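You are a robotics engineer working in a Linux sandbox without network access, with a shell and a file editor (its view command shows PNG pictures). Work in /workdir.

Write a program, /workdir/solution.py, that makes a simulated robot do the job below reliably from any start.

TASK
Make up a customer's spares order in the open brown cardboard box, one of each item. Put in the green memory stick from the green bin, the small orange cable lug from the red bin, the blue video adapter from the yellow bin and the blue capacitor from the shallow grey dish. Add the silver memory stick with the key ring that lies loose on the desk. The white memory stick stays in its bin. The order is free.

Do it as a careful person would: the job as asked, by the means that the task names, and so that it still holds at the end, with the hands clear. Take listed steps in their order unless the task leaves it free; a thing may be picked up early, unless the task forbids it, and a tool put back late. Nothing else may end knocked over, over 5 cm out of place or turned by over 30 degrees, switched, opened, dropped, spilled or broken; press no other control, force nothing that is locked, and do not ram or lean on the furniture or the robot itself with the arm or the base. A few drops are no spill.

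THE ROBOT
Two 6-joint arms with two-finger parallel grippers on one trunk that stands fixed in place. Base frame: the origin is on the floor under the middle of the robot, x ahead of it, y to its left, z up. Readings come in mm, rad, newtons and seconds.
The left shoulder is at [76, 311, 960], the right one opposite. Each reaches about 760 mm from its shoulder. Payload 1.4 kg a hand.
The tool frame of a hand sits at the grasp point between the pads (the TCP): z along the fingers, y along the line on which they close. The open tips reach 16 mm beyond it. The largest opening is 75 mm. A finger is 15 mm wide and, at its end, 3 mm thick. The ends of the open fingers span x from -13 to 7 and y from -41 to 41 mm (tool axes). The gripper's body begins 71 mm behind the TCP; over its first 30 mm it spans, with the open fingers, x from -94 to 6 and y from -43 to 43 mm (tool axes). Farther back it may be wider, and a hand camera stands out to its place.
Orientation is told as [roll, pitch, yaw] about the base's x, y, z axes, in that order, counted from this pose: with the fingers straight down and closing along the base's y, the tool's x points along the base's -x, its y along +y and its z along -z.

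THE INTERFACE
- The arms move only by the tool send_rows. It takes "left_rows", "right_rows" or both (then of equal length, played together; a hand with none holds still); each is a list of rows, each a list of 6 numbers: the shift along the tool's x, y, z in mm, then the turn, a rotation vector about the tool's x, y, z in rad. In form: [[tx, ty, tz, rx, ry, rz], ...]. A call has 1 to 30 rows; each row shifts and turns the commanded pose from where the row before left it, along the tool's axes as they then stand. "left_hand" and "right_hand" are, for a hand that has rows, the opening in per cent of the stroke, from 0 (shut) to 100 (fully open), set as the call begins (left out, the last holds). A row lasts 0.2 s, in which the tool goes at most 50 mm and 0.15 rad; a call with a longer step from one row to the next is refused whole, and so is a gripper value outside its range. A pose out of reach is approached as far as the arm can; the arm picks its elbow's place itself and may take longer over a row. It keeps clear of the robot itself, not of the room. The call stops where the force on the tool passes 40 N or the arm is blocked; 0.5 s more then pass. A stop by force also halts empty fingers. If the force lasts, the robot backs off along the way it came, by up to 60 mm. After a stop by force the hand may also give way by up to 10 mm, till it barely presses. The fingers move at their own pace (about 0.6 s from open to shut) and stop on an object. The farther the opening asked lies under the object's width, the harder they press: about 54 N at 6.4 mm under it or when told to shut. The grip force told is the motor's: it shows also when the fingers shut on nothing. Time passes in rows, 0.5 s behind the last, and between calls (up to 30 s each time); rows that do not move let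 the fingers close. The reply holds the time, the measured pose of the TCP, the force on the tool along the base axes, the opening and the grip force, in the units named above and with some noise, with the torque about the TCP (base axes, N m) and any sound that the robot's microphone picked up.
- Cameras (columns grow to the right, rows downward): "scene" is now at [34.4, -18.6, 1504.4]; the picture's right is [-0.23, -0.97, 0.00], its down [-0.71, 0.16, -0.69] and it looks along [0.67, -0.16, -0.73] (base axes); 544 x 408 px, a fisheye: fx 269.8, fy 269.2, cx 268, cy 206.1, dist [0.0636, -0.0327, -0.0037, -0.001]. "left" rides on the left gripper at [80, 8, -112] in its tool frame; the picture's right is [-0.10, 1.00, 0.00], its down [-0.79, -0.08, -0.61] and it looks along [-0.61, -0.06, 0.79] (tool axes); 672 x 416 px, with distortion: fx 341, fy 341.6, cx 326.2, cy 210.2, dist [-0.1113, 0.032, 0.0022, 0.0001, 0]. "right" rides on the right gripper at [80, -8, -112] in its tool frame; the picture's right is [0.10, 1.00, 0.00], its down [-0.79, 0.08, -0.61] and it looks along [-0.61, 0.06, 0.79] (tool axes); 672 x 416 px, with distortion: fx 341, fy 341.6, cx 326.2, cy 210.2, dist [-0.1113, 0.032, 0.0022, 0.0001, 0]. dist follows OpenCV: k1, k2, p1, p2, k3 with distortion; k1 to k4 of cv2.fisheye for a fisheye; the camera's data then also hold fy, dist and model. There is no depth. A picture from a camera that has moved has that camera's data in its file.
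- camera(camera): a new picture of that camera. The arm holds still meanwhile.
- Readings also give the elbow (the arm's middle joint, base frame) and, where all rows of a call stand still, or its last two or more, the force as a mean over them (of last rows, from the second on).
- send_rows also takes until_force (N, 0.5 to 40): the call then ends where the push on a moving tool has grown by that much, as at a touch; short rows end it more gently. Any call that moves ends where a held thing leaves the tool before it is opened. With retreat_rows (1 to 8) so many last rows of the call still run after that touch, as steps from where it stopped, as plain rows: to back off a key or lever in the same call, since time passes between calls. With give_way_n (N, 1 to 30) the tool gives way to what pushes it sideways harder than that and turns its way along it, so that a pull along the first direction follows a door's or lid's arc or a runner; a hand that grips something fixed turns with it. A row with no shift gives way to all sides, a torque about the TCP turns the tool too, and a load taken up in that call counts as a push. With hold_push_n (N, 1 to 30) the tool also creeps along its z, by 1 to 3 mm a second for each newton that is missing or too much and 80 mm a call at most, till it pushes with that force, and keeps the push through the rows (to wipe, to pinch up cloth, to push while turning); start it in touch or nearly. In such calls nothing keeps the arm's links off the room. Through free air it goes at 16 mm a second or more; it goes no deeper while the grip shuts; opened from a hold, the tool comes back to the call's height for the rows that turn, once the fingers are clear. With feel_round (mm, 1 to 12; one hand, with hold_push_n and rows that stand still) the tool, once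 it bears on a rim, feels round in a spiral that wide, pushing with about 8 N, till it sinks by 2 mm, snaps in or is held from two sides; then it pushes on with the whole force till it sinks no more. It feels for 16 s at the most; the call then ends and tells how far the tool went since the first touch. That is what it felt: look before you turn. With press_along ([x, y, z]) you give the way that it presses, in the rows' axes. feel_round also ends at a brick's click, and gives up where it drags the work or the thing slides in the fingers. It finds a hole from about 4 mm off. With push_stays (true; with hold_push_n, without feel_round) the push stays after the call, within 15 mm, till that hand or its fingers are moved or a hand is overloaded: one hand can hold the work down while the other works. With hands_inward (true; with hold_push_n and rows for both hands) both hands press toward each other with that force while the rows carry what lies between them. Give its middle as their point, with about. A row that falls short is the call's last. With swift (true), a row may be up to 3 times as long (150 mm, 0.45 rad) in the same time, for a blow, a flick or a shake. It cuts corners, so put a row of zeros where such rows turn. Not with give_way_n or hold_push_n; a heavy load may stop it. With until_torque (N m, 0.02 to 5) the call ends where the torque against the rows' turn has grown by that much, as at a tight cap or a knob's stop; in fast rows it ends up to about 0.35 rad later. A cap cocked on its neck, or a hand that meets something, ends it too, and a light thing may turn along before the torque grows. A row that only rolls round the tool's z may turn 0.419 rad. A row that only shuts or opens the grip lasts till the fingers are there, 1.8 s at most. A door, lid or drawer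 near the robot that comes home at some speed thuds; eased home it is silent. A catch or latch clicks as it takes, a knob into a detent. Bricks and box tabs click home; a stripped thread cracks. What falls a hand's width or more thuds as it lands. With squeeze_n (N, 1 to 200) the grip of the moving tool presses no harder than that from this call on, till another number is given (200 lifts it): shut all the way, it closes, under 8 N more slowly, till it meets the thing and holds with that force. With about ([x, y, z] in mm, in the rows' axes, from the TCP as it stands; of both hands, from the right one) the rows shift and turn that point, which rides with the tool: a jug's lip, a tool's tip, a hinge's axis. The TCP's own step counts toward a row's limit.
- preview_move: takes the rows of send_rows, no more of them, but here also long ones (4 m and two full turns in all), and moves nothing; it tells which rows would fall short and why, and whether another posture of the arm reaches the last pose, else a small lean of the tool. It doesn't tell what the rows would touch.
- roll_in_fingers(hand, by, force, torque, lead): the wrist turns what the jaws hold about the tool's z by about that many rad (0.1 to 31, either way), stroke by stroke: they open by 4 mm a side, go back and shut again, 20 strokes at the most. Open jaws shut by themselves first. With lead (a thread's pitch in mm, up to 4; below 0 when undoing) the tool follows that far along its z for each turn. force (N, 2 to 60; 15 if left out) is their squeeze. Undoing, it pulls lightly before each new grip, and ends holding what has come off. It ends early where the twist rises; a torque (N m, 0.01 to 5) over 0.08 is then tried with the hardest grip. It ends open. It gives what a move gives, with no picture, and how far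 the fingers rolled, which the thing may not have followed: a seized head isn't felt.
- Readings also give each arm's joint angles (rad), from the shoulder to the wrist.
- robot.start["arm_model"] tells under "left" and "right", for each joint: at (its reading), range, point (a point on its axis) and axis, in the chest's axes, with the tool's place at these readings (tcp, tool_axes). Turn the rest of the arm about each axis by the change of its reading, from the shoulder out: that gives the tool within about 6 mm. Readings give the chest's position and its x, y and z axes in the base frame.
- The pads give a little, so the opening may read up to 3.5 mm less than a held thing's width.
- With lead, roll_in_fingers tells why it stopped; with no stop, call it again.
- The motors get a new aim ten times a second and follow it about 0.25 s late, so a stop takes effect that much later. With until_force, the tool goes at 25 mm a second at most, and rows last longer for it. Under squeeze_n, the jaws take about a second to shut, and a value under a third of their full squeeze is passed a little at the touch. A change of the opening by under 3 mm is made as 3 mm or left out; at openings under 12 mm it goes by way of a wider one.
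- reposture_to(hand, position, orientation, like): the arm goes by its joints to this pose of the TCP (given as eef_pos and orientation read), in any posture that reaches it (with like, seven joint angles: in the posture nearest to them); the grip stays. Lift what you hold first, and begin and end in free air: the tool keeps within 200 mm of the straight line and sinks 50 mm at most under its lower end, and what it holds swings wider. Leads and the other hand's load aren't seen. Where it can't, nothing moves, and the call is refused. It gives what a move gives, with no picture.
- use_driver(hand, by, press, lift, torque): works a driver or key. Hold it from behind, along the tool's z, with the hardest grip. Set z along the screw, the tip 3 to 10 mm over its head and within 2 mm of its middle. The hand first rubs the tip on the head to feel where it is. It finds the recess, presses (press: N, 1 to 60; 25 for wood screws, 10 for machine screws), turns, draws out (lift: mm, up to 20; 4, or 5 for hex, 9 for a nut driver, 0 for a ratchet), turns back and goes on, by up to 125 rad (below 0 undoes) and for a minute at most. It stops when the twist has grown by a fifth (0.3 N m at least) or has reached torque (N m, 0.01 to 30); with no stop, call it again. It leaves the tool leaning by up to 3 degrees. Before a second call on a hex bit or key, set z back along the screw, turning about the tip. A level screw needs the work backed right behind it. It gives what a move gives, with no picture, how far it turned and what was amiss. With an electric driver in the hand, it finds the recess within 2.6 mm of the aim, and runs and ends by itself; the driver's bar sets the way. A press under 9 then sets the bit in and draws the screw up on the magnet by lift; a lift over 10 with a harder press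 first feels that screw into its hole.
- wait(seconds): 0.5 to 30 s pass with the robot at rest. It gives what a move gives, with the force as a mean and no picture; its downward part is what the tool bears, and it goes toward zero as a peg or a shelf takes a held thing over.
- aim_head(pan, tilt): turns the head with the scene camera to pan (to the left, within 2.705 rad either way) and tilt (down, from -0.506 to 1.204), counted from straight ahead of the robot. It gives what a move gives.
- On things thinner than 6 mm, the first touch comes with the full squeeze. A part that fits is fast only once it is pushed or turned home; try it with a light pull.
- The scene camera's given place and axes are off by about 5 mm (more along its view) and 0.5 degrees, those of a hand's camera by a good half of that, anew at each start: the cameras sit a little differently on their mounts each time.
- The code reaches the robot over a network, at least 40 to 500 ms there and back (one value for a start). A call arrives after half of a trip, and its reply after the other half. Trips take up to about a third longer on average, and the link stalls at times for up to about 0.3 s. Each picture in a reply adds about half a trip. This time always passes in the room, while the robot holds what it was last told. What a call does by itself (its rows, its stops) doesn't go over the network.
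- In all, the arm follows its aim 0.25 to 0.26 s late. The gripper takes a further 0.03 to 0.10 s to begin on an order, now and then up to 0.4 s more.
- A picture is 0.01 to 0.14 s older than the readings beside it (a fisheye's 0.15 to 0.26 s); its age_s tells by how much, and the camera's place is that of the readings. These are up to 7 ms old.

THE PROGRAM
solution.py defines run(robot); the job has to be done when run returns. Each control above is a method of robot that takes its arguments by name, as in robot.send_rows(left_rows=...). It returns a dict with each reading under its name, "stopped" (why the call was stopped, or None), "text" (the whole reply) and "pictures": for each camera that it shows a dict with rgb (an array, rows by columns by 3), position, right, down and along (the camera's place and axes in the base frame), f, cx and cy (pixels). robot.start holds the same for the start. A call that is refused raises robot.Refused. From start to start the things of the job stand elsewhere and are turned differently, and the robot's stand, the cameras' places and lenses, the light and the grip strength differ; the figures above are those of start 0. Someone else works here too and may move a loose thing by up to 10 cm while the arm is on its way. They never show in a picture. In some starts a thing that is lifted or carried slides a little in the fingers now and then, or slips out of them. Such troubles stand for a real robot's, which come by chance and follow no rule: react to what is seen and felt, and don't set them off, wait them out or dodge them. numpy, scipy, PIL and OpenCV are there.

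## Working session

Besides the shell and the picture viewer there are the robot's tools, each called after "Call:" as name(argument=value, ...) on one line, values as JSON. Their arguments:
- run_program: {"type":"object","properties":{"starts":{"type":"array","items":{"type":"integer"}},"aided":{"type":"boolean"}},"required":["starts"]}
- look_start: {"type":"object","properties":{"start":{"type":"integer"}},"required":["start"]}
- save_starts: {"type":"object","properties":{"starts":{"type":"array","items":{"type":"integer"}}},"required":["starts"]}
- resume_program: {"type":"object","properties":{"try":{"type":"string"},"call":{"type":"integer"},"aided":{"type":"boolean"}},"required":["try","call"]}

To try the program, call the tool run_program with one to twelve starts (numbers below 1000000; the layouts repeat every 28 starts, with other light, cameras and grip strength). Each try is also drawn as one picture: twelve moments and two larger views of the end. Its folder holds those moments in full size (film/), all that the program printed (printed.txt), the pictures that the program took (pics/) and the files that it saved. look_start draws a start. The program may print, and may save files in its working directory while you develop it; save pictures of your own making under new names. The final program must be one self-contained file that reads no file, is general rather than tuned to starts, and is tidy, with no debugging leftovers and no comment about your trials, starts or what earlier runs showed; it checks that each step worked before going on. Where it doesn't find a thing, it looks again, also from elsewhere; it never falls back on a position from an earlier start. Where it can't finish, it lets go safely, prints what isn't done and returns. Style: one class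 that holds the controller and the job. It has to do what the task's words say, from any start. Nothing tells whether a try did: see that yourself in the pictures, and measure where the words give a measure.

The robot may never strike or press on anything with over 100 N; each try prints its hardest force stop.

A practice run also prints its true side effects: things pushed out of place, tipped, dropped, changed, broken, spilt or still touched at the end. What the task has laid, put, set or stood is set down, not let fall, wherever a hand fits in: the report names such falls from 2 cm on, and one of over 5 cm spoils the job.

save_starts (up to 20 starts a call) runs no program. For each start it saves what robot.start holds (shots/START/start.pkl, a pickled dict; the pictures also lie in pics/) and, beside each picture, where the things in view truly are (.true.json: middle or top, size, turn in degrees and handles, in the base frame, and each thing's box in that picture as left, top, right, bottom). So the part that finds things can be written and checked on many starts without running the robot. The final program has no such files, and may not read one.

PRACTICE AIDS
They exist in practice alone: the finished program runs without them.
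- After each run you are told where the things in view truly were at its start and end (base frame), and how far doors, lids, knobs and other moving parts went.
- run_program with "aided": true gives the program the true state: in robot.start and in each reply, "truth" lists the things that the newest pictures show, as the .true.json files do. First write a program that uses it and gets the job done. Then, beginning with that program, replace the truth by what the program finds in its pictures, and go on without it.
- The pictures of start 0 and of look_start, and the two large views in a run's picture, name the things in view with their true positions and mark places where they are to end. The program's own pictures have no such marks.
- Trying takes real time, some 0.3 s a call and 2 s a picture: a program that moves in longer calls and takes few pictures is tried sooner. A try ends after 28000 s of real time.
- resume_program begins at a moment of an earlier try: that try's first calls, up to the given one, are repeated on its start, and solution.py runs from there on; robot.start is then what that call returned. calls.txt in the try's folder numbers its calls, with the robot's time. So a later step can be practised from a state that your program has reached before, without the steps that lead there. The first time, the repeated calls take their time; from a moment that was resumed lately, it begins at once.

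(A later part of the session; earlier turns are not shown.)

```bash
cd /workdir; cat src/e_plan.py
```

```text
# ---------------------------------------------------------------- planning

def placed(points, position, axes):
    return points @ axes.swapaxes(-1, -2) + position[..., None, :]


def is_oblong(thing):
    return thing["size"][0] > thing["size"][1] + 4


def is_tall(thing):
    return thing["size"][2] > 20


def differs(thing, before):
    turned = abs(wrapped(thing["angle"] - before["angle"], np.pi)) * is_oblong(thing)
    return np.linalg.norm(thing["at"] - before["at"]) > 12 or turned > 0.25 or thing["size"] != before["size"]


def tcp_over(part, axes, height):
    """Where the TCP is when a part of the fingers stands on the origin with its lowest so many mm."""
    points = part @ axes.swapaxes(-1, -2)
    lowest = points[..., 2].min(-1, keepdims=True)
    low = points[..., 2] - lowest < height
    middle = (points * low[..., None]).sum(-2) / low.sum(-1)[..., None]
    return -np.concatenate([middle[..., :2], lowest], -1)


def ways_up(arm, position, axes, points, bins, things, limits="usable"):
    """For each low pose the best straight way up (per mm of height), and the room that it leaves.

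    An arm near its full stretch moves jerkily, so that counts as little room too.
    """
    room, ways = np.full(len(position), -np.inf), np.tile(UP, (len(position), 1))
    joints, miss = inverse(arm, position, axes, limits=limits)
    index = np.flatnonzero(miss < 1)
    if not len(index):
        return ways, room
    position, axes, joints = position[index], axes[index], joints[index]
    body = placed(points, position, axes)
    above_desk = body[:, points[:, 2] < -60, 2].min(1) - DESK - WALL
    least = np.min([clearance(body, bins, things), above_desk, 55 * (joints[:, 2] - STRAIGHT_ELBOW) - 16], 0)
    height = np.maximum(TRAVEL_HEIGHT - body[..., 2].min(1), 0)[:, None]
    backward = -axes[..., 2] / np.maximum(-axes[:, 2:, 2], 0.5) * [1, 1, 0]
    inward = -heading(bearing(arm, position))
    for rank, (back, lean) in enumerate(((0.7, 0), (0.7, 0.25), (0, 0), (0, 0.3))):
        way = UP + back * backward + lean * inward
        free = np.min([least] + [clearance(body + (share * height * way)[:, None], bins, things)
                                 for share in (0.15, 0.3, 0.5, 0.7)], 0) - 0.3 * rank
        free[inverse(arm, position + height * way, axes, joints, limits)[1] > 1] = -np.inf
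        better = free > room[index]
        room[index[better]], ways[index[better]] = free[better], way[better]
    return ways, room


def plan_look(arm, target, distance, swing=0.0):
    """A pose at travel height or more from which the hand's camera sees the target."""
    yaw, tilt, slant = combinations(np.radians(np.arange(-90, 91, 15)), np.radians(np.arange(0, 51, 10)),
                                    np.radians([18, 26, 34]))
    axes = hand_axes(bearing(arm, target) + yaw, tilt)
    sight = applied(axes, np.stack([-np.sin(slant), 0 * slant, np.cos(slant)], -1))
    position = target - distance * sight - axes @ [80, 0, -112]
    lowest = placed(hand_points(STROKE), position, axes)[..., 2].min(1)
    position -= sight * (np.maximum(TRAVEL_HEIGHT - lowest, 0) / -sight[:, 2])[:, None]
    joints, miss = inverse(arm, position, axes)
    cost = np.arccos(-sight[:, 2]) + 0.5 * tilt + 0.3 * np.abs(yaw - swing) + np.abs(slant - np.radians(24)) \
        + miss + np.maximum(0.9 - joints[:, 2], 0)
    return position[cost.argmin()], axes[cost.argmin()]


def grasps(arm, thing, bins, others, style):
    """Every grasp of one style, as arrays. The fingertips stand on the floor unless the thing is tall."""
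    length, width, height = thing["size"]
    lift = 8.0 * is_tall(thing)
    slides = np.unique(np.array([-1, 0, 1]) * THINGS[thing["name"]][2])
    skews = np.arange(-16, 17, 8) if is_oblong(thing) else np.arange(-75, 91, 15)
    across, span, spare, skews, slides, shifts = {
        "wide": (0, width, 28, skews, slides, [0]),
        "narrow": (0, width, 16, skews, slides, [-3, 0, 3]),
        "lengthwise": (np.pi / 2, length, 20, [0], [0], [-4, 0, 4]),
    }[style]
    sense, skew, slide, shift, tilt = combinations([0, np.pi], np.radians(skews), slides, shifts, TILTS)
    yaw, skew = thing["angle"] + across + sense + skew, skew * is_oblong(thing)
    axes = hand_axes(yaw, tilt)
    position = thing["at"] + slide[:, None] * heading(yaw) + shift[:, None] * axes[..., 1] \
        + tcp_over(FINGER_FACE, axes, height - lift) + lift * UP
    walls = {name: place for name, place in bins.items() if BINS[name][2] - WALL > lift}
    way, room = ways_up(arm, position, axes, hand_points(span + spare), walls, others)
    score = np.minimum(room, 18) - 12 * np.abs(tilt) - 0.2 * np.abs(slide) - np.abs(shift) - 22 * np.abs(skew) \
        - np.abs(wrapped(yaw - bearing(arm, position)))
    same = np.ones(len(yaw))
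    return {"position": position, "axes": axes, "way": way, "room": room, "score": score, "tilt": tilt,
            "skew": skew, "span": span * same, "gap": (span + spare) * same}


def plan_grasp(arm, thing, bins, others, seat, least_room):
    """The best grasp, or None. Its tilt has to suit the seat too, to set the thing down level."""
    for style in ("wide", "narrow", "lengthwise")[:3 if is_oblong(thing) and thing["name"] != "key stick" else 2]:
        options, chosen = grasps(arm, thing, bins, others, style), []
        for tilt in np.unique(options["tilt"][options["room"] > least_room]):
            best = np.argmax(np.where((options["room"] > least_room) & (options["tilt"] == tilt),
                                      options["score"], -np.inf))
            grasp = dict({key: values[best] for key, values in options.items()}, thing=thing)
            release = plan_release(arm, load_of(grasp), bins, others, seat, coarse=True)
            if release or least_room < 0:
                chosen.append(dict(grasp, score=grasp["score"] + (release["score"] if release else -40)))
        if chosen:
            return max(chosen, key=lambda grasp: grasp["score"])
    return None


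def follow(move, seen):
    """The same move on a thing that is now seen a little differently."""
    old = move["thing"]
    turned = wrapped(seen["angle"] - old["angle"], np.pi) * is_oblong(old)
    spin = turn(0.0 if "stroke" in move else turned)
    return dict(move, thing=dict(old, at=seen["at"], angle=old["angle"] + turned), axes=spin @ move["axes"],
                position=seen["at"] + spin @ (move["position"] - old["at"]))


def load_of(grasp):
    """What the hand holds once the fingers have shut: the thing lies squarely between them."""
    thing, axes = grasp["thing"], grasp["axes"]
    at = thing["at"] + axes[:, 1] * ((grasp["position"] - thing["at"]) @ axes[:, 1]) * [1, 1, 0]
    thing = dict(thing, at=at, angle=thing["angle"] + grasp["skew"])
    return dict(grasp, thing=thing, points=(footprint(thing) - grasp["position"]) @ axes)


def plan_release(arm, load, bins, others, seat, coarse=False):
    """The best pose that sets the load on the box's floor near the seat, or None."""
    half, step = np.array(BINS["box"][:2]) / 2 - 30, 20 if coarse else 12
    most = 14 if load["thing"]["name"] == "capacitor" else 30
    x, y, yaw, pitch = combinations(np.arange(-half[0], half[0], step), np.arange(-half[1], half[1], step),
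                                    np.radians(np.arange(-90, 91, 30 if coarse else 20)),
                                    np.radians(most * np.arange(-0.5, 1.1, 0.5 if coarse else 0.25)))
    spot = from_bin(bins["box"], np.stack([x, y, np.full(len(x), WALL)], -1))
    axes = hand_axes(bearing(arm, spot) + yaw, load["tilt"] + pitch)
    points, tips = (placed(part, np.zeros_like(spot), axes) for part in (load["points"], FINGER_END))
    # A cord that hangs low swivels in the fingers; it is the body that has to come down.
    solid = points[:, np.linalg.norm(load["points"] - [0, 0, TIP], axis=1) < 40]
    position = spot - points.mean(1) * [1, 1, 0] - np.minimum(solid.min(1), tips.min(1)) * UP
    points += position[:, None]
    apart = -beyond_wall("box", bins["box"], points).max(1) - WALL
    for other in others:
        between = KDTree(footprint(other)[:, :2]).query(points[..., :2], distance_upper_bound=2 * AMPLE)[0]
        apart = np.minimum(apart, between.min(1) - 5)
    score = 0.5 * np.minimum(apart, 20) - 0.8 * np.degrees(np.abs(pitch)) * 15 / most - 2 * np.abs(yaw) \
        - 0.15 * np.linalg.norm(spot - seat, axis=1)
    hand = np.vstack([hand_points(load["span"] + RELEASE), load["points"]])
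    index = np.flatnonzero(apart > 5)
    index, best = index[np.argsort(-score[index])], None
    for batch in np.array_split(index, len(index) // 200 + 1):
        if not len(batch) or best and best["score"] > score[batch[0]] + 16:
            break
        ways, room = ways_up(arm, position[batch], axes[batch], hand, bins, others)
        total = np.where(room > 5, score[batch] + np.minimum(room, 16), -np.inf)
        i = total.argmax()
        if total[i] > (best["score"] if best else -np.inf):
            best = {"position": position[batch[i]], "axes": axes[batch[i]], "way": ways[i], "score": total[i]}
    return best


def released(load, position, axes, bins):
    """The thing as it lies after the hand has let go of it at this pose."""
    thing, spin = load["thing"], axes @ load["axes"].T
    at, along = position + spin @ (thing["at"] - load["position"]), spin @ heading(thing["angle"])
    return dict(thing, at=np.r_[at[:2], floor_at(bins, at)], angle=np.arctan2(along[1], along[0]))


def better_places(arm, thing, bins, others):
    """Shifts that would take a thing to where it can be gripped in many ways, with their worth."""
    lengths = [18, 30, 45] if bin_at(bins, thing["at"]) else [30, 60, 90, 120, 150]
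    length, direction = combinations(lengths, np.arange(16) * np.pi / 8)
    shifts, shape = length[:, None] * heading(direction), footprint(thing)
    room = np.min([clearance(shape + share * shifts[:, None], bins, others) for share in np.linspace(0.1, 1, 10)], 0)
    shifts = shifts[room > min(15, clearance(shape, bins, others) - 1)]
    index, sense, skew, tilt = combinations(range(len(shifts)), [0, np.pi], np.radians([-20, 0, 20]), TILTS[1::2])
    axes = hand_axes(thing["angle"] + sense + skew, tilt)
    position = thing["at"] + shifts[index] + tcp_over(FINGER_FACE, axes, thing["size"][2])
    room = ways_up(arm, position, axes, hand_points(thing["size"][1] + 28), bins, others)[1]
    worth = np.bincount(index, ramp(room, 5, 15), len(shifts))
    return shifts[worth > 0], np.log(worth[worth > 0]) - np.linalg.norm(shifts[worth > 0], axis=1) / 150


def plan_drag(arm, thing, bins, others):
    """The shut fingers slide a thing that can't be gripped to a better place. Or None.

    They best rake it from the floor behind it; failing that they press on its top.
    """
    shifts, worth = better_places(arm, thing, bins, others)
    choice, beyond, yaw, tilt, spin, easing = combinations(
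        np.arange(len(shifts)), [-7, -2, 6, 12], np.radians(np.arange(-90, 91, 22.5)),
        np.radians([0, 15, 25, 35, 45, 55, 62]), np.radians([0, -90, 90]), np.radians([0, 18]))
    push, rakes = (shifts / np.linalg.norm(shifts, axis=1, keepdims=True))[choice], beyond > 0
    along, across = np.abs(push @ turn(thing["angle"]))[:, :2].T
    length, width, height = thing["size"]
    rear = 0.5 / np.maximum(along / length, across / width)
    foot = thing["at"] - (rear + beyond)[:, None] * push + np.outer(~rakes, height * UP)
    stroke = shifts[choice] + np.maximum(beyond - 3, 0)[:, None] * push
    score = worth[choice] - np.abs(tilt - 0.3) - easing - 0.2 * np.abs(yaw) \
        + np.where(rakes, 2 + beyond / 12 - along, -np.abs(rear + beyond - 8) / 10 - 6 * np.maximum(tilt - 0.6, 0))
    index, points = np.flatnonzero(~rakes | (np.minimum(along, across) < 0.6)), hand_points(0)
    for batch in np.array_split(index[np.argsort(-score[index])], len(index) // 1500 + 1):
        path = []
        for share in np.linspace(0, 1, 4):
            if len(batch):
                axes = hand_axes(bearing(arm, thing["at"]) + yaw[batch], (tilt - share * easing)[batch], spin[batch])
                position = (foot + share * stroke)[batch] + tcp_over(FINGER_END, axes, 1.0)
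                ways, room = ways_up(arm, position, axes, points, bins, others)
                score[batch] += 0.03 * np.minimum(room, 15)
                batch, path = batch[room > 3], [[part[room > 3] for part in step]
                                                for step in path + [(position, axes, ways)]]
        if len(batch):
            (start, axes, way), *rest = [[part[score[batch].argmax()] for part in step] for step in path]
            return {"position": start, "axes": axes, "way": way, "gap": 0, "thing": thing,
                    "stroke": [(position - start, axes) for position, axes, _ in rest]}
    return None
```

```bash
cd /workdir; cat src/f_job.py
```

```text
# ----------------------------------------------------------------- the job

class SparesOrder:
    """Controls the arms, one at a time, and does the job. A step that goes wrong raises RuntimeError."""

    def __init__(self, robot):
        self.robot, self.reading, self.aims, self.mounts = robot, robot.start, {}, {}
        self.arms = {hand: make_arm(robot.start, hand) for hand in HANDS}
        for self.hand in HANDS:
            position, axes = self.aims[self.hand] = self.read_pose()
            self.mounts[self.hand] = carried(make_view(robot.start["pictures"][self.hand]), -axes.T @ position, axes.T)
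        self.doubt = block_diag(*(self.arms[hand]["doubt"] for hand in HANDS))
        self.bins, self.surveys, self.survey_due = {}, 0, True
        self.things = {}  # as last seen
        self.hints = {}  # where to look first for each thing
        self.packed, self.missed, self.given_up = set(), set(), set()
        self.load, self.setback = None, None

    # -- readings of the working arm

    @property
    def arm(self):
        return self.arms[self.hand]

    def read_pose(self):
        axes = Rotation.from_euler("xyz", self.reading[self.hand + "_orientation"]).as_matrix() @ DOWNWARD
        return np.array(self.reading[self.hand + "_eef_pos"], float), axes

    def joints(self):
        return np.array(self.reading[self.hand + "_joint angles"])[JOINTS]

    def pose(self):
        return forward(self.arm, self.joints())[:2]

    def gap(self):
        return self.reading[self.hand + "_finger_gap"]

    def body(self):
        points = hand_points(self.gap())
        return np.vstack([points, self.load["points"]]) if self.load else points

    def below_travel_height(self, position, axes):
        return TRAVEL_HEIGHT - placed(self.body(), position, axes)[..., 2].min(-1)

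    # -- motion

    def send(self, poses, step=40.0, gap=None, **options):
        """Lead the arm's aim through these poses, given as the robot reads them."""
        position, axes = self.aims[self.hand]
        rows = []
        for goal, goal_axes in poses:
            shift, spin = goal - position, rotation_vector(axes.T @ goal_axes)
            count = 1 + int(max(np.linalg.norm(shift), 290 * np.linalg.norm(spin)) / step)
            for _ in range(count):
                rows.append(np.r_[axes.T @ shift / count, spin / count].tolist())
                axes = axes @ rotation(spin / count)
            position = goal
        if gap is not None:
            options[self.hand + "_hand"] = float(np.clip(100 * gap / STROKE, 0, 100))
        for first in range(0, len(rows), 30):
            self.reading = self.robot.send_rows(**{self.hand + "_rows": rows[first:first + 30]}, **options)
            stopped = self.reading["stopped"]
            if stopped or self.load and self.gap() < EMPTY:
                self.reading = self.robot.wait(seconds=1.5)
                self.resume()
                raise RuntimeError(f"the {self.hand} arm stopped: {stopped or 'its load is gone'}")
        self.aims[self.hand] = position, axes

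    def resume(self):
        """Take stock after a stop: the aim is where the arm is, and the load may have slipped out."""
        self.aims[self.hand] = self.read_pose()
        if self.load and self.gap() < EMPTY:
            self.hints[self.load["thing"]["name"]], self.load = np.r_[self.pose()[0][:2], DESK], None

    def aims_for(self, poses):
        """The aims that bring the tool to these true poses, if the arm trails its aim as it does now."""
        joints = self.joints()
        (aim, aim_axes), (now, now_axes) = self.aims[self.hand], self.read_pose()
        for position, axes in poses:
            joints = inverse(self.arm, position, axes, joints, "range")[0]
            goal, goal_axes, _ = forward(self.arm, joints, as_read=True)
            yield goal + aim - now, goal_axes @ now_axes.T @ aim_axes

    def go(self, position, axes, within=20.0, step=25.0):
        """Straight to a true pose, nudging the aim till the soft arm is there."""
        goal = position
        for _ in range(4):
            self.send(self.aims_for([(goal, axes)] * (3 if within < 10 else 1)), step)
            miss = self.pose()[0] - position
            if np.linalg.norm(miss[:2]) < within and abs(miss[2]) < within + 4:
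                return
            goal = position + np.clip(miss[2], -3, 3) * UP

    def set_gap(self, gap):
        self.send([self.aims[self.hand]] * 3, gap=gap, squeeze_n=SQUEEZE)

    def rise(self):
        """Up to travel height by the way that leaves most room."""
        position, axes = self.pose()
        height = self.below_travel_height(position, axes)
        if height > 15:
            ways, room = ways_up(self.arm, position[None], axes[None], self.body(), self.bins, (), "range")
            way = ways[0] if np.isfinite(room[0]) else UP - 0.4 * heading(bearing(self.arm, position))
            if height > 60:
                self.go(position + 35 * way, axes, step=11.0)
            self.go(position + height * way, axes, within=10.0)

    def travel(self, position, axes, gap=None):
        """To a pose in free air: up first, then by the joints' own way without sinking."""
        self.rise()
        start, end = self.joints(), inverse(self.arm, position, axes, limits="range")[0]
        path = np.linspace(start, end, 2 + int(np.abs(end - start).max() / 0.09))[1:]
        lift = np.maximum(self.below_travel_height(*forward(self.arm, path)[:2]), 0)
        places, tools, _ = forward(self.arm, path, as_read=True)
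        self.send(zip(places + np.outer(lift, UP), tools), gap=gap)

    def travel_over(self, move, gap=None):
        height = self.below_travel_height(move["position"], move["axes"])
        self.travel(move["position"] + height * move["way"], move["axes"], gap)

    def park(self):
        """Out to the side, clear of the job and of the head camera's view."""
        shoulder = self.arm["points"][0]
        place = shoulder * [1, 1, 0] + [215, np.sign(shoulder[1]) * 140, DESK + 260]
        if np.linalg.norm(self.pose()[0] - place) > 50:
            self.travel(place, DOWNWARD)

    def touch_down(self, position, axes):
        """Lower the hand till something stops it. Returns how far over the pose that is."""
        height = np.inf
        for _ in range(4):
            goal = np.r_[position[:2], min(position[2], height) - PRESS]
            self.send(self.aims_for([(goal, axes)]), step=6.0)
            before, height = height, self.pose()[0][2]
            if before - height < 1:
                break
        return height - position[2]

    def ease(self):
        """Stop pressing, so that moving fingers don't drag what they stand on."""
        self.send([self.read_pose()], step=8.0)

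    def hands_for(self, place):
        return sorted(HANDS, key=lambda hand: np.linalg.norm(place - self.arms[hand]["points"][0]))

    def use(self, hand):
        """Work with this hand. At first it looks round, to learn how its arm reads wrong."""
        if hand != self.hand:
            self.park()
            self.hand = hand
        if np.isinf(self.arm["last look"]).any():
            target = min((self.middle(name) for name in self.bins if name != "dish"),
                         key=lambda place: np.linalg.norm(place - self.arm["points"][0]))
            for distance, swing in ((340, 0.0), (300, -1.0), (300, 1.0)):
                self.look_at(target, distance, swing)

    # -- seeing

    def middle(self, container):
        return np.r_[self.bins[container][:2], DESK + WALL]

    def others(self, name):
        return [thing for other, thing in self.things.items() if other != name]

    def survey(self):
        """Find the containers with the head camera, and with them where to look for each thing."""
        for hand in sorted(HANDS, key=lambda side: side != self.hand):
            self.hand = hand
            self.park()
        found = {}
        for pan, tilt in ((0.1, 0.95), (-0.2, 1.05), (0.4, 0.8)):
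            self.robot.aim_head(pan=pan, tilt=tilt)
            self.reading = self.robot.wait(seconds=0.5)
            view = head_view(self.robot.camera(camera="scene")["pictures"]["scene"])
            found = {**find_bins(view), **found}
            if len(found) == len(BINS):
                break
        if "box" not in {**self.bins, **found}:
            raise RuntimeError("the box wasn't found")
        self.bins, self.surveys, self.survey_due = {**self.bins, **found}, self.surveys + 1, False
        count = len(self.bins)
        shared = np.tile(np.diag([8.0, 8.0, 0.008]) ** 2, (count, count))
        self.doubt = block_diag(self.doubt[:30, :30], shared + np.diag(np.tile([5.0, 5.0, 0.02], count) ** 2))
        for name, (home, *_) in THINGS.items():
            if home in self.bins:
                self.hints.setdefault(name, self.middle(home))
            else:
                thing = find_thing(view, name, WITHIN_REACH, 330, self.bins, on_desk=True)
                self.hints.setdefault(name, thing["at"] if thing and thing["likeness"] > FAINT else WITHIN_REACH)

    def picture(self):
        """A hand picture, placed where the arm's error model has the camera."""
        arm, gap = self.arm, self.gap()
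        picture = self.robot.camera(camera=self.hand)["pictures"][self.hand]
        mount = dict(self.mounts[self.hand], rgb=make_view(picture)["rgb"])
        if gap > 30 and not self.load:
            arm["votes"] += finger_votes(mount, gap)
            arm["tips"] = MOUNT_ERRORS[np.argsort(arm["votes"])[-4:]].mean(0)
        mount = carried(mount, -arm["tips"], np.eye(3))
        mount["hidden"] = gripper_mask(mount, gap)
        tint = np.median(mount["rgb"][mount["hidden"] > 0], 0) + 1e-3
        arm["tints"].append(tint / tint[1])
        return carried(balanced(mount, arm["tints"], GRIPPER_TINT), *self.pose())

    def look(self):
        """A hand picture fitted to the containers, which updates their places and the error models (a Kalman step)."""
        first, count, joints = 15 * HANDS.index(self.hand), 3 * len(self.bins), self.joints()
        moved = min(1.0, np.abs(joints - self.arm["last look"]).max() / 0.8)
        self.arm["last look"] = joints
        drift = np.r_[np.zeros(30), np.tile([0.5, 0.5, 0.003], len(self.bins))]
        drift[first + 6:first + 12] = np.repeat([0.6 + 2 * moved, 0.003 + 0.009 * moved], 3)
        self.doubt += np.diag(drift ** 2)
        effect = np.zeros((6 + count, 30 + count))
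        effect[:6, first:first + 15], effect[6:, 30:] = error_effect(self.arm, joints), np.eye(count)
        for pause in (0, 1.0):  # the hand may still swing though its readings are steady
            if pause:
                self.reading = self.robot.wait(seconds=pause)
            view, position = self.picture(), self.pose()[0]
            fit = best_fit(view, self.bins, position, effect @ self.doubt @ effect.T)
            if fit["share"] > 0.7 or fit["shown"] < 20:
                break
        if astray(fit):
            nudges = np.concatenate([np.array([10, 10, 0.08]) * (name in astray(fit)) for name in self.bins])
            wider = self.doubt + np.diag(np.r_[np.zeros(30), nudges] ** 2)
            second = best_fit(view, self.bins, position, effect @ wider @ effect.T)
            if second["count"] > fit["count"] + 8:
                fit, self.doubt = second, wider
        if astray(fit, 50, 0.2) and self.surveys < 3:
            self.survey_due = True
            raise RuntimeError("a container isn't where it was")
        if fit["count"] < 12 or fit["share"] < 0.4:
            return view
        doubt = effect @ self.doubt @ effect.T
        gain = self.doubt @ effect.T @ np.linalg.inv(doubt)
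        self.doubt -= gain @ (doubt - fit["doubt"]) @ gain.T
        self.bins = fit["bins"]
        for hand, change in zip(HANDS, (gain @ fit["change"])[:30].reshape(2, 15)):
            self.arms[hand]["error"] += change
        return fit["view"]

    def look_at(self, target, distance=230.0, swing=0.0):
        self.travel(*plan_look(self.arm, target, distance, swing), gap=STROKE)
        return self.look()

    def spot(self, view, name, near, reach, least):
        """Seek a thing in a view and note where it is. Returns it if its likeness is at least so much."""
        thing = recognise(view, name, near, reach, self.bins, self.others(name), least)
        if not thing:
            return None
        self.things[name], self.hints[name] = thing, thing["at"]
        return thing

    def search(self, name):
        """Look for a thing where it should be, from three sides, and then all over the desk."""
        hint, sides = self.hints[name], [place[1] for place in self.bins.values()]
        x, y = combinations([400, 550, 700], np.linspace(min(sides), max(sides), 4))
        places = [*map(self.middle, self.bins), *np.stack([x, y, np.full(len(x), DESK)], -1)]
        places.sort(key=lambda place: np.linalg.norm(place - hint))
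        for target, swing in [(hint, swing) for swing in (0.0, 1.0, -1.0)] + [(place, 0.0) for place in places]:
            for reach, enough in ((150, SURE), (40, LIKELY)):
                self.use(self.hands_for(target)[0])
                view = self.look_at(target, swing=swing)
                if name == "green stick":
                    self.spot(view, "white stick", self.hints["white stick"], 130, SURE)
                thing = self.spot(view, name, target, reach, FAINT)
                if not thing:
                    break
                if thing["likeness"] > enough:
                    return thing
                target = thing["at"]
        self.things.pop(name, None)
        self.hints[name] = hint
        self.given_up.add(name)
        raise RuntimeError(f"the {name} wasn't found")

    def recheck(self, move):
        """Look again at the thing that a move is meant for, and return the move corrected."""
        planned, view = move["thing"], self.look()
        name = planned["name"]
        seen = find_thing(view, name, planned["at"], 15, self.bins, self.others(name))
        if seen and seen["likeness"] > FAINT and not differs(seen, planned):
            return follow(move, seen) if seen["likeness"] > LIKELY else move
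        seen = self.spot(view, name, planned["at"], 130, SURE)
        in_sight = out_of_sight(view, footprint(planned)[:12] + planned["size"][2] * UP, self.bins).mean() < 0.2
        if seen or in_sight and name not in self.missed:
            self.missed.add(name)
            raise RuntimeError(f"the {name} isn't where it was")
        return move

    def is_packed(self, thing):
        return beyond_wall("box", self.bins["box"], footprint(thing)).max() < 2

    # -- handling

    def plan_pick(self, thing):
        """A hand and its move: a grasp with room to spare, else a drag to a better place, else a tight grasp."""
        scene = thing, self.bins, self.others(thing["name"])
        seat = self.middle("box") + ORDER[thing["name"]]
        for plan in (lambda arm: plan_grasp(arm, *scene, seat, 5), lambda arm: plan_drag(arm, *scene),
                     lambda arm: plan_grasp(arm, *scene, seat, -1)):
            for hand in self.hands_for(thing["at"]):
                move = plan(self.arms[hand])
                if move:
                    return hand, move
        raise RuntimeError(f"the {thing['name']} can't be gripped where it lies")

    def approach(self, move):
        """Bring the hand down to just over a move's start, correcting by pictures."""
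        self.travel_over(move, move["gap"])
        move = self.recheck(move)
        for rise, within in ((55, 4.0), (16 + min(move["thing"]["size"][2], 16), 2.5)):
            self.go(move["position"] + rise * move["way"], move["axes"], within)
            move = self.recheck(move)
        return move

    def drag(self, move):
        self.touch_down(move["position"], move["axes"])
        start = self.pose()[0]
        self.hints[move["thing"]["name"]] = move["thing"]["at"] + move["stroke"][-1][0] * [1, 1, 0]
        self.send(self.aims_for([(start + shift - PRESS * UP, axes) for shift, axes in move["stroke"]]), step=8.0)
        self.rise()

    def grip(self, grasp):
        name = grasp["thing"]["name"]
        if is_tall(grasp["thing"]):
            self.go(grasp["position"], grasp["axes"], within=3.0, step=8.0)
        elif self.touch_down(grasp["position"], grasp["axes"]) < 4.5:
            self.ease()
        else:
            raise RuntimeError(f"the fingers came down on something beside the {name}")
        self.set_gap(0)
        self.reading = self.robot.wait(seconds=0.6)
        if not max(EMPTY, grasp["span"] - 7) < self.gap() < grasp["span"] + 6:
            self.set_gap(grasp["gap"])
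            raise RuntimeError(f"the fingers missed the {name}")
        position, axes = self.pose()
        self.load = load_of(dict(grasp, position=position, axes=axes))
        del self.things[name]
        self.rise()

    def set_down(self, move):
        """Lower the load till it stands, correcting by pictures, and let go."""
        position, axes, way = move["position"], move["axes"], move["way"]
        container = bin_at(self.bins, position)
        own = container and into_bin(self.bins[container], position)
        self.travel_over(move)
        for rise, within in ((65, 4.0), (20, 3.0)):
            self.look()
            position = from_bin(self.bins[container], own) if container else position
            self.go(position + rise * way, axes, within, step=15.0)
        if self.touch_down(position, axes) > 14:
            raise RuntimeError(f"the {self.load['thing']['name']} came down on something")
        self.let_go()

    def let_go(self):
        self.ease()
        thing, self.load = released(self.load, *self.pose(), self.bins), None
        self.things[thing["name"]], self.hints[thing["name"]] = thing, thing["at"]
        self.set_gap(self.gap() + RELEASE)
        self.rise()

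    def put_back(self):
        """Return the load to where it came from or, failing that, lower it where the hand is."""
        if not self.attempt(self.set_down, self.load) and self.load:
            position, axes = self.pose()
            self.attempt(self.touch_down, np.r_[position[:2], self.load["position"][2]], axes)
        if self.load:
            self.let_go()

    # -- the order

    def pack(self, name):
        """Find a thing and put it into the box, or else bring it to where it can be gripped."""
        if self.survey_due:
            self.survey()
        thing = self.search(name)
        if not self.is_packed(thing):
            hand, move = self.plan_pick(thing)
            self.use(hand)
            move = self.approach(move)
            if "stroke" in move:
                self.drag(move)
                raise RuntimeError(f"the {name} had to be dragged before it could be gripped")
            self.grip(move)
            seat = self.middle("box") + ORDER[name]
            move = plan_release(self.arm, self.load, self.bins, self.others(name), seat) \
                or plan_release(self.arm, self.load, self.bins, (), seat)
            if not move:
                raise RuntimeError(f"no place in the box can be reached with the {name}")
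            self.set_down(move)
            thing = self.spot(self.look(), name, self.hints[name], 40, FAINT)
        if thing and self.is_packed(thing):
            self.packed.add(name)

    def check_box(self):
        """Look into the box once more; what isn't seen there no longer counts as packed."""
        view = self.look_at(self.middle("box"), 270)
        seen = [self.spot(view, name, self.hints[name], 30, FAINT) for name in ORDER if name in self.packed]
        self.packed = {thing["name"] for thing in seen if thing and self.is_packed(thing)}

    def attempt(self, step, *arguments):
        """Take a step and tell whether it went through."""
        try:
            step(*arguments)
            return True
        except (RuntimeError, self.robot.Refused) as setback:
            self.setback = setback
            return False

    def pack_all(self):
        self.given_up.clear()
        for name, _ in itertools.product(ORDER, range(ATTEMPTS)):
            if name not in self.packed | self.given_up:
                self.attempt(self.pack, name)
            if self.load:
                self.attempt(self.put_back)

    def run(self):
        self.pack_all()
        if self.packed:
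            self.attempt(self.check_box)
        self.pack_all()
        self.attempt(self.park)
        missing = [name for name in ORDER if name not in self.packed]
        print(f"Not in the box: {', '.join(missing)} (at last {self.setback})." if missing else "The order is complete.")


def run(robot):
    SparesOrder(robot).run()
```

```bash
cd /workdir; cat src/d_see.py; cat dev/wrap.py; cat dev/t37.py
```

```text
# ------------------------------------------------------------------ things

def surroundings(view, bins, window):
    """Each pixel's background: the median colour round it on the same container, or on the desk."""
    image, regions = np.uint8(255 * view["rgb"]), np.zeros_like(view["hidden"])
    lattice = np.stack(combinations(*[np.linspace(-0.5, 0.5, 21)] * 2, (0, 1)), -1)
    farthest_first = sorted(bins, key=lambda name: -beyond_wall(name, bins[name], view["eye"]))
    for label, name in enumerate(farthest_first, 1):
        points = from_bin(bins[name], lattice * BINS[name])
        points = points[(points - view["eye"]) @ view["axes"][:, 2] > 20]
        if len(points):
            cv2.fillConvexPoly(regions, cv2.convexHull(np.int32(project(view, points))), label)
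    around = image.copy()
    for label in np.unique(regions[view["hidden"] == 0]):
        own = (regions == label) & (view["hidden"] == 0)
        around[own] = cv2.medianBlur(np.where(own[..., None], image, np.uint8(np.median(image[own], 0))), window)[own]
    return np.float32(around / 255)


def cues(view, bins, scale):
    """How far each pixel shows each mark of the things (0 to 1); scale is in pixels per mm."""
    def odd(millimetres):
        return min(2 * int(millimetres * scale / 2) + 1, 151)

    def morph(image, operation, millimetres):
        return cv2.morphologyEx(image, operation, cv2.getStructuringElement(cv2.MORPH_ELLIPSE, (odd(millimetres),) * 2))

    rgb, around = view["rgb"] + np.float32(0.02), surroundings(view, bins, odd(56)) + np.float32(0.02)
    (hue, saturation, value), (hue0, saturation0, value0) = hue_saturation_value(rgb), hue_saturation_value(around)
    (red, green, blue), total = cv2.split(rgb), rgb.sum(2)
    light = np.log(total / around.sum(2))
    greyer = ramp(saturation0 - saturation, 0.04, 0.14) * ramp(light, -0.7, -0.45) * ramp(saturation0, 0.25, 0.35)
    is_blue, is_green = ramp(blue / np.maximum(red, green), 1.15, 1.45), ramp(green / np.maximum(red, blue), 1.06, 1.14)
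    pale = np.maximum(greyer, ramp(light, 0.15, 0.4)) * ramp(saturation, 0.5, 0.38) * (1 - is_green)
    cool = ramp(blue / np.maximum(red, green), 0.65, 0.8)
    navy = ramp(light, -0.25, -0.6) * cool
    line = ramp(morph(np.log(total), cv2.MORPH_BLACKHAT, 7), 0.08, 0.25)
    copper = ramp(red / green, 1.25, 1.45) * ramp(np.abs(wrapped(hue - hue0, 360)), 3, 8)
    return {
        "pale": pale,
        "cord": morph(line, cv2.MORPH_DILATE, 6),
        "hole": ramp(np.log(value / value0), -0.5, -0.9),
        "blue": is_blue,
        "blue and label": morph(np.maximum(is_blue, pale), cv2.MORPH_CLOSE, 6),
        "navy": navy,
        "lid's edge": np.maximum(navy, line),
        "navy and lid": morph(np.max([navy, line * cool, pale], 0), cv2.MORPH_CLOSE, 15),
        "green": is_green,
        "green's edge": np.maximum(1 - is_green, ramp(light, -0.03, -0.14)),
        "copper": copper,
        "copper and sides": np.maximum(copper, ramp(light, -0.2, -0.45)),
    }


def probes(middle, half, within, without=()):
    """Points in a band round a rectangle where a mark should show, then, side by side, where it shouldn't."""
    extent = np.array(half) + max(within + without)
    step = np.clip(np.ptp(within) / 3, 1.0, 2.2)
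    points = np.stack(combinations(*(np.linspace(-end, end, 2 + int(2 * end / step)) for end in extent)), -1)
    over = np.abs(points) - half
    distance, side = corner_distance(*over.T), np.where(over[:, 0] > over[:, 1], points[:, 0] > 0, 2 + (points[:, 1] > 0))
    bands = [(distance > within[0]) & (distance < within[1])]
    bands += [(distance > without[0]) & (distance < without[1]) & (side == i) for i in range(4) if without]
    return [points[band] + [middle, 0] for band in bands]


def looks(name):
    """The ways in which a thing can look: what each tells of it, and its marks.

    A mark is a cue, the heights at which it shows, its probes, its usual
    strength and the share of the likeness that is left without it.
    """
    return {
        "key stick": [({"cord side": side}, [
            ("pale", (7,), probes(0, (21, 7), (-7, 0), (0.5, 8)), 0.7, 0),
            ("cord", (2,), [np.linspace(*CORD, 20)[2:] * [1, side]], 0.8, 0.55)]) for side in (-1, 1)],
        "adapter": [({}, [
            ("blue and label", (5, 12), probes(0, (18, 9), (-9, 0), (1, 7)), 0.7, 0),
            ("blue", (10,), probes(0, (18, 9), (-9, 2)), 0.25, 0)])],
        "capacitor": [({}, [
            ("navy and lid", (3, 13, 23), probes(0, (0, 0), (-1, 8), (8.5, 14)), 0.75, 0),
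            ("navy", (3,), probes(0, (0, 0), (-1, 8)), 0.3, 0),
            ("lid's edge", (24,), probes(0, (0, 0), (6.5, 8.6), (-1, 5.5)), 0.45, 0.3)]),
            ({"size": (24, 16, 16)}, [
                ("navy", (5, 11), probes(0, (12, 8), (-8, 0), (1, 7)), 0.9, 0),
                ("blue", (12,), probes(0, (12, 8), (-8, 0)), 0.4, 0.6)])],
        "green stick": [({}, [
            ("pale", (6.5,), probes(-21, (6, 6), (-6, 0), (0.5, 7)), 0.75, 0),
            ("green", (7,), probes(6, (21, 9), (-9, -1)), 0.95, 0),
            ("green's edge", (4,), probes(6, (21, 9), (0, 2.5)), 0.6, 0.1)])],
        "lug": [({}, [
            ("copper and sides", (3, 7), probes(0, (18, 4.5), (-5, 0), (1, 7)), 0.6, 0),
            ("copper", (6,), probes(0, (18, 4.5), (-5, -1)), 0.45, 0),
            ("hole", (2,), probes(-13, (0, 0), (-1, 2.6), (3.5, 5.5)), 0.6, 0.65)])],
        "white stick": [({}, [
            ("pale", (3, 7), probes(0, (26, 9), (-9, 0), (1, 7)), 0.75, 0)])],
    }[name]


def layer(view, cue, grid, heights, unseen):
    """A cue laid out on the floor plan: the least that it shows at these heights, NaN where hidden."""
    return np.where(unseen, np.nan, np.min([sample(cue, project(view, grid + height * UP)) for height in heights], 0))


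def out_of_sight(view, points, bins):
    rays = points - view["eye"]
    return (sample(view["hidden"], project(view, points), 0, 1) > 0) | behind_bins(view["eye"], points, bins) \
        | (rays @ view["axes"][:, 2] < 0.5 * np.linalg.norm(rays, axis=-1))


def likeness(marks, layers, poses, corner, cell):
    """How well the marks show for each pose (x, y, angle); the side that stands out least counts most."""
    total, spin = np.ones(len(poses)), turn(poses[:, 2])[:, :2, :2]
    for (_, _, bands, usual, left), plan in zip(marks, layers):
        values = [sample(plan, (placed(band, poses[:, :2], spin) - corner) / cell, 0, np.nan) for band in bands]
        within = np.nansum(values[0], 1) / np.maximum(np.isfinite(values[0]).sum(1), 1)
        sides = [np.nan_to_num(band, nan=0.35).mean(1) for band in values[1:]]
        without = 0.6 * np.max(sides, 0) + 0.4 * np.mean(sides, 0) if sides else 0
        seen = np.isfinite(np.hstack(values)).mean(1)
        strength = np.maximum(within - without, 0) / usual * ramp(seen, 0.3, 0.8)
        total *= left + (1 - left) * np.minimum(strength, 0.85 + 0.15 * strength)
    return total


def find_thing(view, name, near, reach, bins, others=(), on_desk=False):
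    """The best match for a thing within reach of a place, with its likeness (about 1 if sure), or None."""
    scale = view["focal"][0] / np.linalg.norm(near - view["eye"])
    cell = max(1.0, 0.6 / scale, reach / 150)
    grid = level_grid([near[0], near[1], DESK], (reach + 90, reach + 90), cell)
    corner, free = grid[0, 0, :2], np.linalg.norm(grid - near, axis=-1) < reach + 20
    for container, place in bins.items():
        beyond = beyond_wall(container, place, grid)
        grid[beyond < 0, 2] = DESK + WALL
        free &= beyond > 12 if on_desk else np.abs(beyond + WALL / 2) > WALL
    for other in others:
        own = (grid - other["at"]) @ turn(other["angle"])
        free &= (np.abs(own[..., :2]) > np.array(other["size"][:2]) / 2 + 3).any(-1)
    marks_shown, best = cues(view, bins, scale), None
    unseen = out_of_sight(view, grid + THINGS[name][1][2] / 2 * UP, bins)
    for facts, marks in looks(name):
        layers = [layer(view, marks_shown[cue], grid, heights, unseen) for cue, heights, *_ in marks]
        first, stride = cv2.GaussianBlur(np.nan_to_num(layers[0]), (0, 0), 4 / cell) * free, int(np.ceil(2.5 / cell))
        strengths = first[::stride, ::stride].ravel()
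        places = grid[::stride, ::stride].reshape(-1, 3)[np.argsort(-strengths)[:min(400, (strengths > 0.12).sum())]]
        if not len(places):
            continue
        index, angle = combinations(range(len(places)), np.arange(48) * np.pi / 24)
        poses = (places[index] - marks[0][2][0][:, 0].mean() * heading(angle)) * [1, 1, 0] + np.outer(angle, UP)
        for step in (1.0, 0.6, 0.3, 0):
            scores = likeness(marks, layers, poses, corner, cell)
            poses = poses[np.argsort(-scores)[:12]]
            if step:
                nudges = np.stack(combinations(*[(-step, 0, step)] * 3), -1) * [1.6 * cell, 1.6 * cell, 0.06]
                poses = (poses[:, None] + nudges).reshape(-1, 3)
        if not best or scores.max() > best["likeness"]:
            at = np.r_[poses[0, :2], floor_at(bins, np.r_[poses[0, :2], DESK])]
            best = {"name": name, "at": at, "angle": poses[0, 2], "size": THINGS[name][1], **facts,
                    "likeness": scores.max()}
    return best


def recognise(view, name, near, reach, bins, others, least):
    """The best match with at least so much likeness, unless another of the things explains that spot better."""
    for _ in range(3):
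        thing = find_thing(view, name, near, reach, bins, others)
        if not thing or thing["likeness"] < least:
            break
        if thing["likeness"] > SURE + 0.1:
            return thing
        rivals = filter(None, (find_thing(view, other, thing["at"], 0, bins) for other in THINGS if other != name))
        rivals = [rival for rival in rivals if rival["likeness"] > max(SURE, thing["likeness"])
                  and np.linalg.norm(footprint(rival) - thing["at"], axis=1).min() < 10]
        if not rivals:
            return thing
        others = [*others, *rivals]
    return None


# ---- development harness
import pickle, time, traceback
LOG = []
class Proxy:
    def __init__(s, robot):
        s.r, s.start, s.Refused, s.truth, s.n = robot, robot.start, robot.Refused, {}, 0
        LOG.append(('start', {}, robot.start)); s.t = 0
    def __getattr__(s, name):
        def call(**k):
            r = getattr(s.r, name)(**k); s.n += 1
            s.t = r.get('time', s.t)
            if 'truth' in r: merge_truth(s.truth, r['truth'])
            LOG.append((name, k, r if name == 'camera' else {a: b for a, b in r.items() if a != 'pictures'})); return r
        return call
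def run(robot):
    global find_thing, best_fit, plan_release
    rng = np.random.default_rng(int(np.asarray(robot.start['pictures']['scene']['rgb']).sum()) % 100000); shoved, dropped = set(), set()
    P = Proxy(robot); out = open('notes.txt', 'w'); t0 = time.process_time()
    np.set_printoptions(precision=1, suppress=True, linewidth=220)
    def say(*a): print(P.n, 't%.0f' % P.t, *a, file=out, flush=True)
    def to_mine(thing, bins):
        B = [t for t in P.truth.values() if t['name'] in TRUE_NAMES.values() and [k for k, v in TRUE_NAMES.items() if v == t['name']][0] in bins]
        if not B: return thing
        t = min(B, key=lambda t: np.linalg.norm(np.array(t['centre']) - thing['at']))
        k = [k for k, v in TRUE_NAMES.items() if v == t['name']][0]
        a = wrapped(np.radians(t['yaw']), np.pi)
        return dict(thing, at=from_bin(bins[k], into_bin([*t['centre'][:2], a], thing['at'])), angle=thing['angle'] - a + bins[k][2])
    real_find, real_fit, real_release, last = find_thing, best_fit, plan_release, {}
    def find_thing(view, name, near, reach, bins, *a, **k):
        f = real_find(view, name, near, reach, bins, *a, **k); t = true_things(P.truth).get(name); t = t and to_mine(t, bins)
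        say('spot', name, 'r%d' % reach, *(('L%.2f' % f['likeness'], f['at'], int(np.degrees(f['angle'])), bin_at(bins, f['at']), f.get('cord side', ''), 'LYING' if f['size'] != THINGS[name][1] else '') if f else ['none']),
            *(('err', f['at'] - t['at'], int(np.degrees(wrapped(f['angle'] - t['angle'], np.pi)))) if t and f else ()))
        LOG.append(('note', 'spot', (name, near, reach, f)))
        return f
    def best_fit(*a):
        f = real_fit(*a)
        if 'fit' not in last or f['count'] > last['fit']['count'] + 8: last['fit'] = f
        return f
    def brief(m):
        return m and (m['position'], 'tilt %.0f' % np.degrees(np.arccos(-m['axes'][2, 2])), {k: round(float(np.degrees(v) if k == 'skew' else v), 1) for k, v in m.items() if k in ('skew', 'gap', 'score', 'room')}, (m['stroke'][-1][0], 'tip z %.0f' % (m['position'] + m['axes'] @ [0, 0, TIP])[2]) if 'stroke' in m else '')
    def plan_release(*a, **k):
        m = real_release(*a, **k)
        if not k: say('plan release', brief(m))
        return m
    class Job(SparesOrder):
        def picture(s):
            if 'fit' in last: say('   retake', last['fit']['count'], '%.2f' % last['fit']['share'])
            last.clear(); last['view'] = super().picture(); return last['view']
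        def look(s):
            last.clear()
            try:
                view = super().look(); return view
            except RuntimeError:
                view = last['view']; raise
            finally:
                f = last['fit']; LOG.append(('note', 'fit', (s.hand, {'view': {k: view[k] for k in ('eye', 'axes')}, 'bins': dict(s.bins), 'count': f['count'], 'matched': f['matched']}, dict(s.bins), {h: s.arms[h]['tips'] for h in HANDS})))
                say('fit', s.hand, f['count'], '%.2f' % f['share'], f['change'][:3], np.degrees(f['change'][3:6]), 'tips', s.arm['tips'], {k: v for k, v in f['matched'].items() if v[1] > 15 and v[0] < .6 * v[1]})
        def survey(s):
            super().survey(); say('survey', s.bins)
        def send(s, poses, *a, **k):
            poses = list(poses); name = s.load and s.load['thing']['name']
            if name and name not in dropped and len(poses) > 3 and rng.random() < SLIP:
                dropped.add(name); super().send(poses[:rng.integers(1, len(poses))], *a, **k); h = s.hand
                say('DROP', name, s.pose()[0]); print(P.n, 'DROP', name)
                P.send_rows(**{h + '_rows': [[0] * 6] * 4, h + '_hand': 50}); P.send_rows(**{h + '_rows': [[0] * 6] * 2, h + '_hand': 0})
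                s.reading = P.wait(seconds=1.5); s.resume(); raise RuntimeError('slipped')
            super().send(poses, *a, **k)
        def plan_pick(s, thing):
            global better_places
            name, home = thing['name'], bin_at(s.bins, thing['at'])
            if name in SHOVE and name not in shoved and home:
                shoved.add(name); real = better_places
                for _ in range(3000):
                    d = rng.uniform(25, 100) * heading(rng.uniform(0, 7)); others = s.others(name)
                    if 2 < -beyond_wall(home, s.bins[home], footprint(thing) + d).max() - 4 < 10 and min(clearance(footprint(thing) + f * d, {}, others) for f in (.3, .6, 1)) > 8:
                        better_places = lambda *a: (d[None], np.zeros(1)); h = s.hands_for(thing['at'])[0]
                        m = plan_drag(s.arms[h], thing, s.bins, others); better_places = real
                        if m: say('SHOVE', name, d, brief(m)); return h, m
            h, m = super().plan_pick(thing); say('plan', thing['name'], h, brief(m))
            return h, m
        def attempt(s, step, *a):
            ok = super().attempt(step, *a)
            if not ok: say('SETBACK', s.setback); print(P.n, str(s.setback).replace('had to be dragged before it could be gripped', 'dragged')[:90])
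            return ok
        def set_gap(s, gap):
            super().set_gap(gap); say('   gap', gap, s.gap())
        def go(s, position, axes, *a, **k):
            n = P.n; super().go(position, axes, *a, **k); p, R = s.pose()
            say('   go', P.n - n, 'z%.0f' % position[2], p - position, np.degrees(rotation_vector(R @ axes.T)), 'lag', s.read_pose()[0] - s.aims[s.hand][0], s.reading[s.hand + '_force'], s.gap())
        def touch_down(s, position, axes):
            r = super().touch_down(position, axes); p, R = s.pose()
            say('   touch', p - position, 'lag', s.read_pose()[0] - s.aims[s.hand][0], s.reading[s.hand + '_force']); return r
    try: Job(P).run()
    except Exception: traceback.print_exc(file=out); print(traceback.format_exc()[-600:])
    finally:
        print('calls', P.n, 'time %.0f' % P.t, 'cpu %.0f' % (time.process_time() - t0))
        pickle.dump(LOG, open('log.pkl', 'wb'))
exec(open('dev/t13.py').read().split("if __name__")[0])
rng=np.random.default_rng(int(sys.argv[1])); t0=time.time(); out=[]
while time.time()-t0<float(sys.argv[2]):
    s=rng.integers(28); arms,bins,things=scene(s); name=rng.choice(sys.argv[3].split(',') if len(sys.argv)>3 else ['adapter','capacitor','green stick','lug']); t=things[name]; home=THINGS[name][0]
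    others=[v for k,v in things.items() if k!=name]
    while True:
        d=rng.uniform(25,100)*heading(rng.uniform(0,7)); u=dict(t,at=t['at']+d); gap=-beyond_wall(home,bins[home],footprint(u)).max()-4
        if 2<gap<25 and clearance(footprint(u),{},others)>2: break
    seat=np.r_[bins['box'][:2],764]+ORDER[name]
    own=into_bin(bins[home],footprint(u))[:,:2]; half=np.array(BINS[home][:2])/2-4
    gaps=np.r_[half-own.max(0),half+own.min(0)]
    txt='%2d %s %-5s '%(s,bins['box'][:2],name[:5])+' '.join('%s%.0f'%(k,g) for k,g in zip(('far','left','near','right'),gaps) if g<25)+':'
    for k in range(3):
        h,g,i=pick(arms,u,bins,others,seat)
        if i!=1: break
        txt+=describe(arms[h],g); u=dict(u,at=u['at']+g['stroke'][-1][0]*.8)
    if g is None or i==1: txt+=' NO GRASP'
    else: txt+=' %s%s gap%.0f t%.0f r%.0f'%('TIGHT ' if i else '',h[0].upper(),g['gap'],T_(g),g['room'])
    print(txt.replace('. ',' ').replace('.]',']'),flush=True)
```

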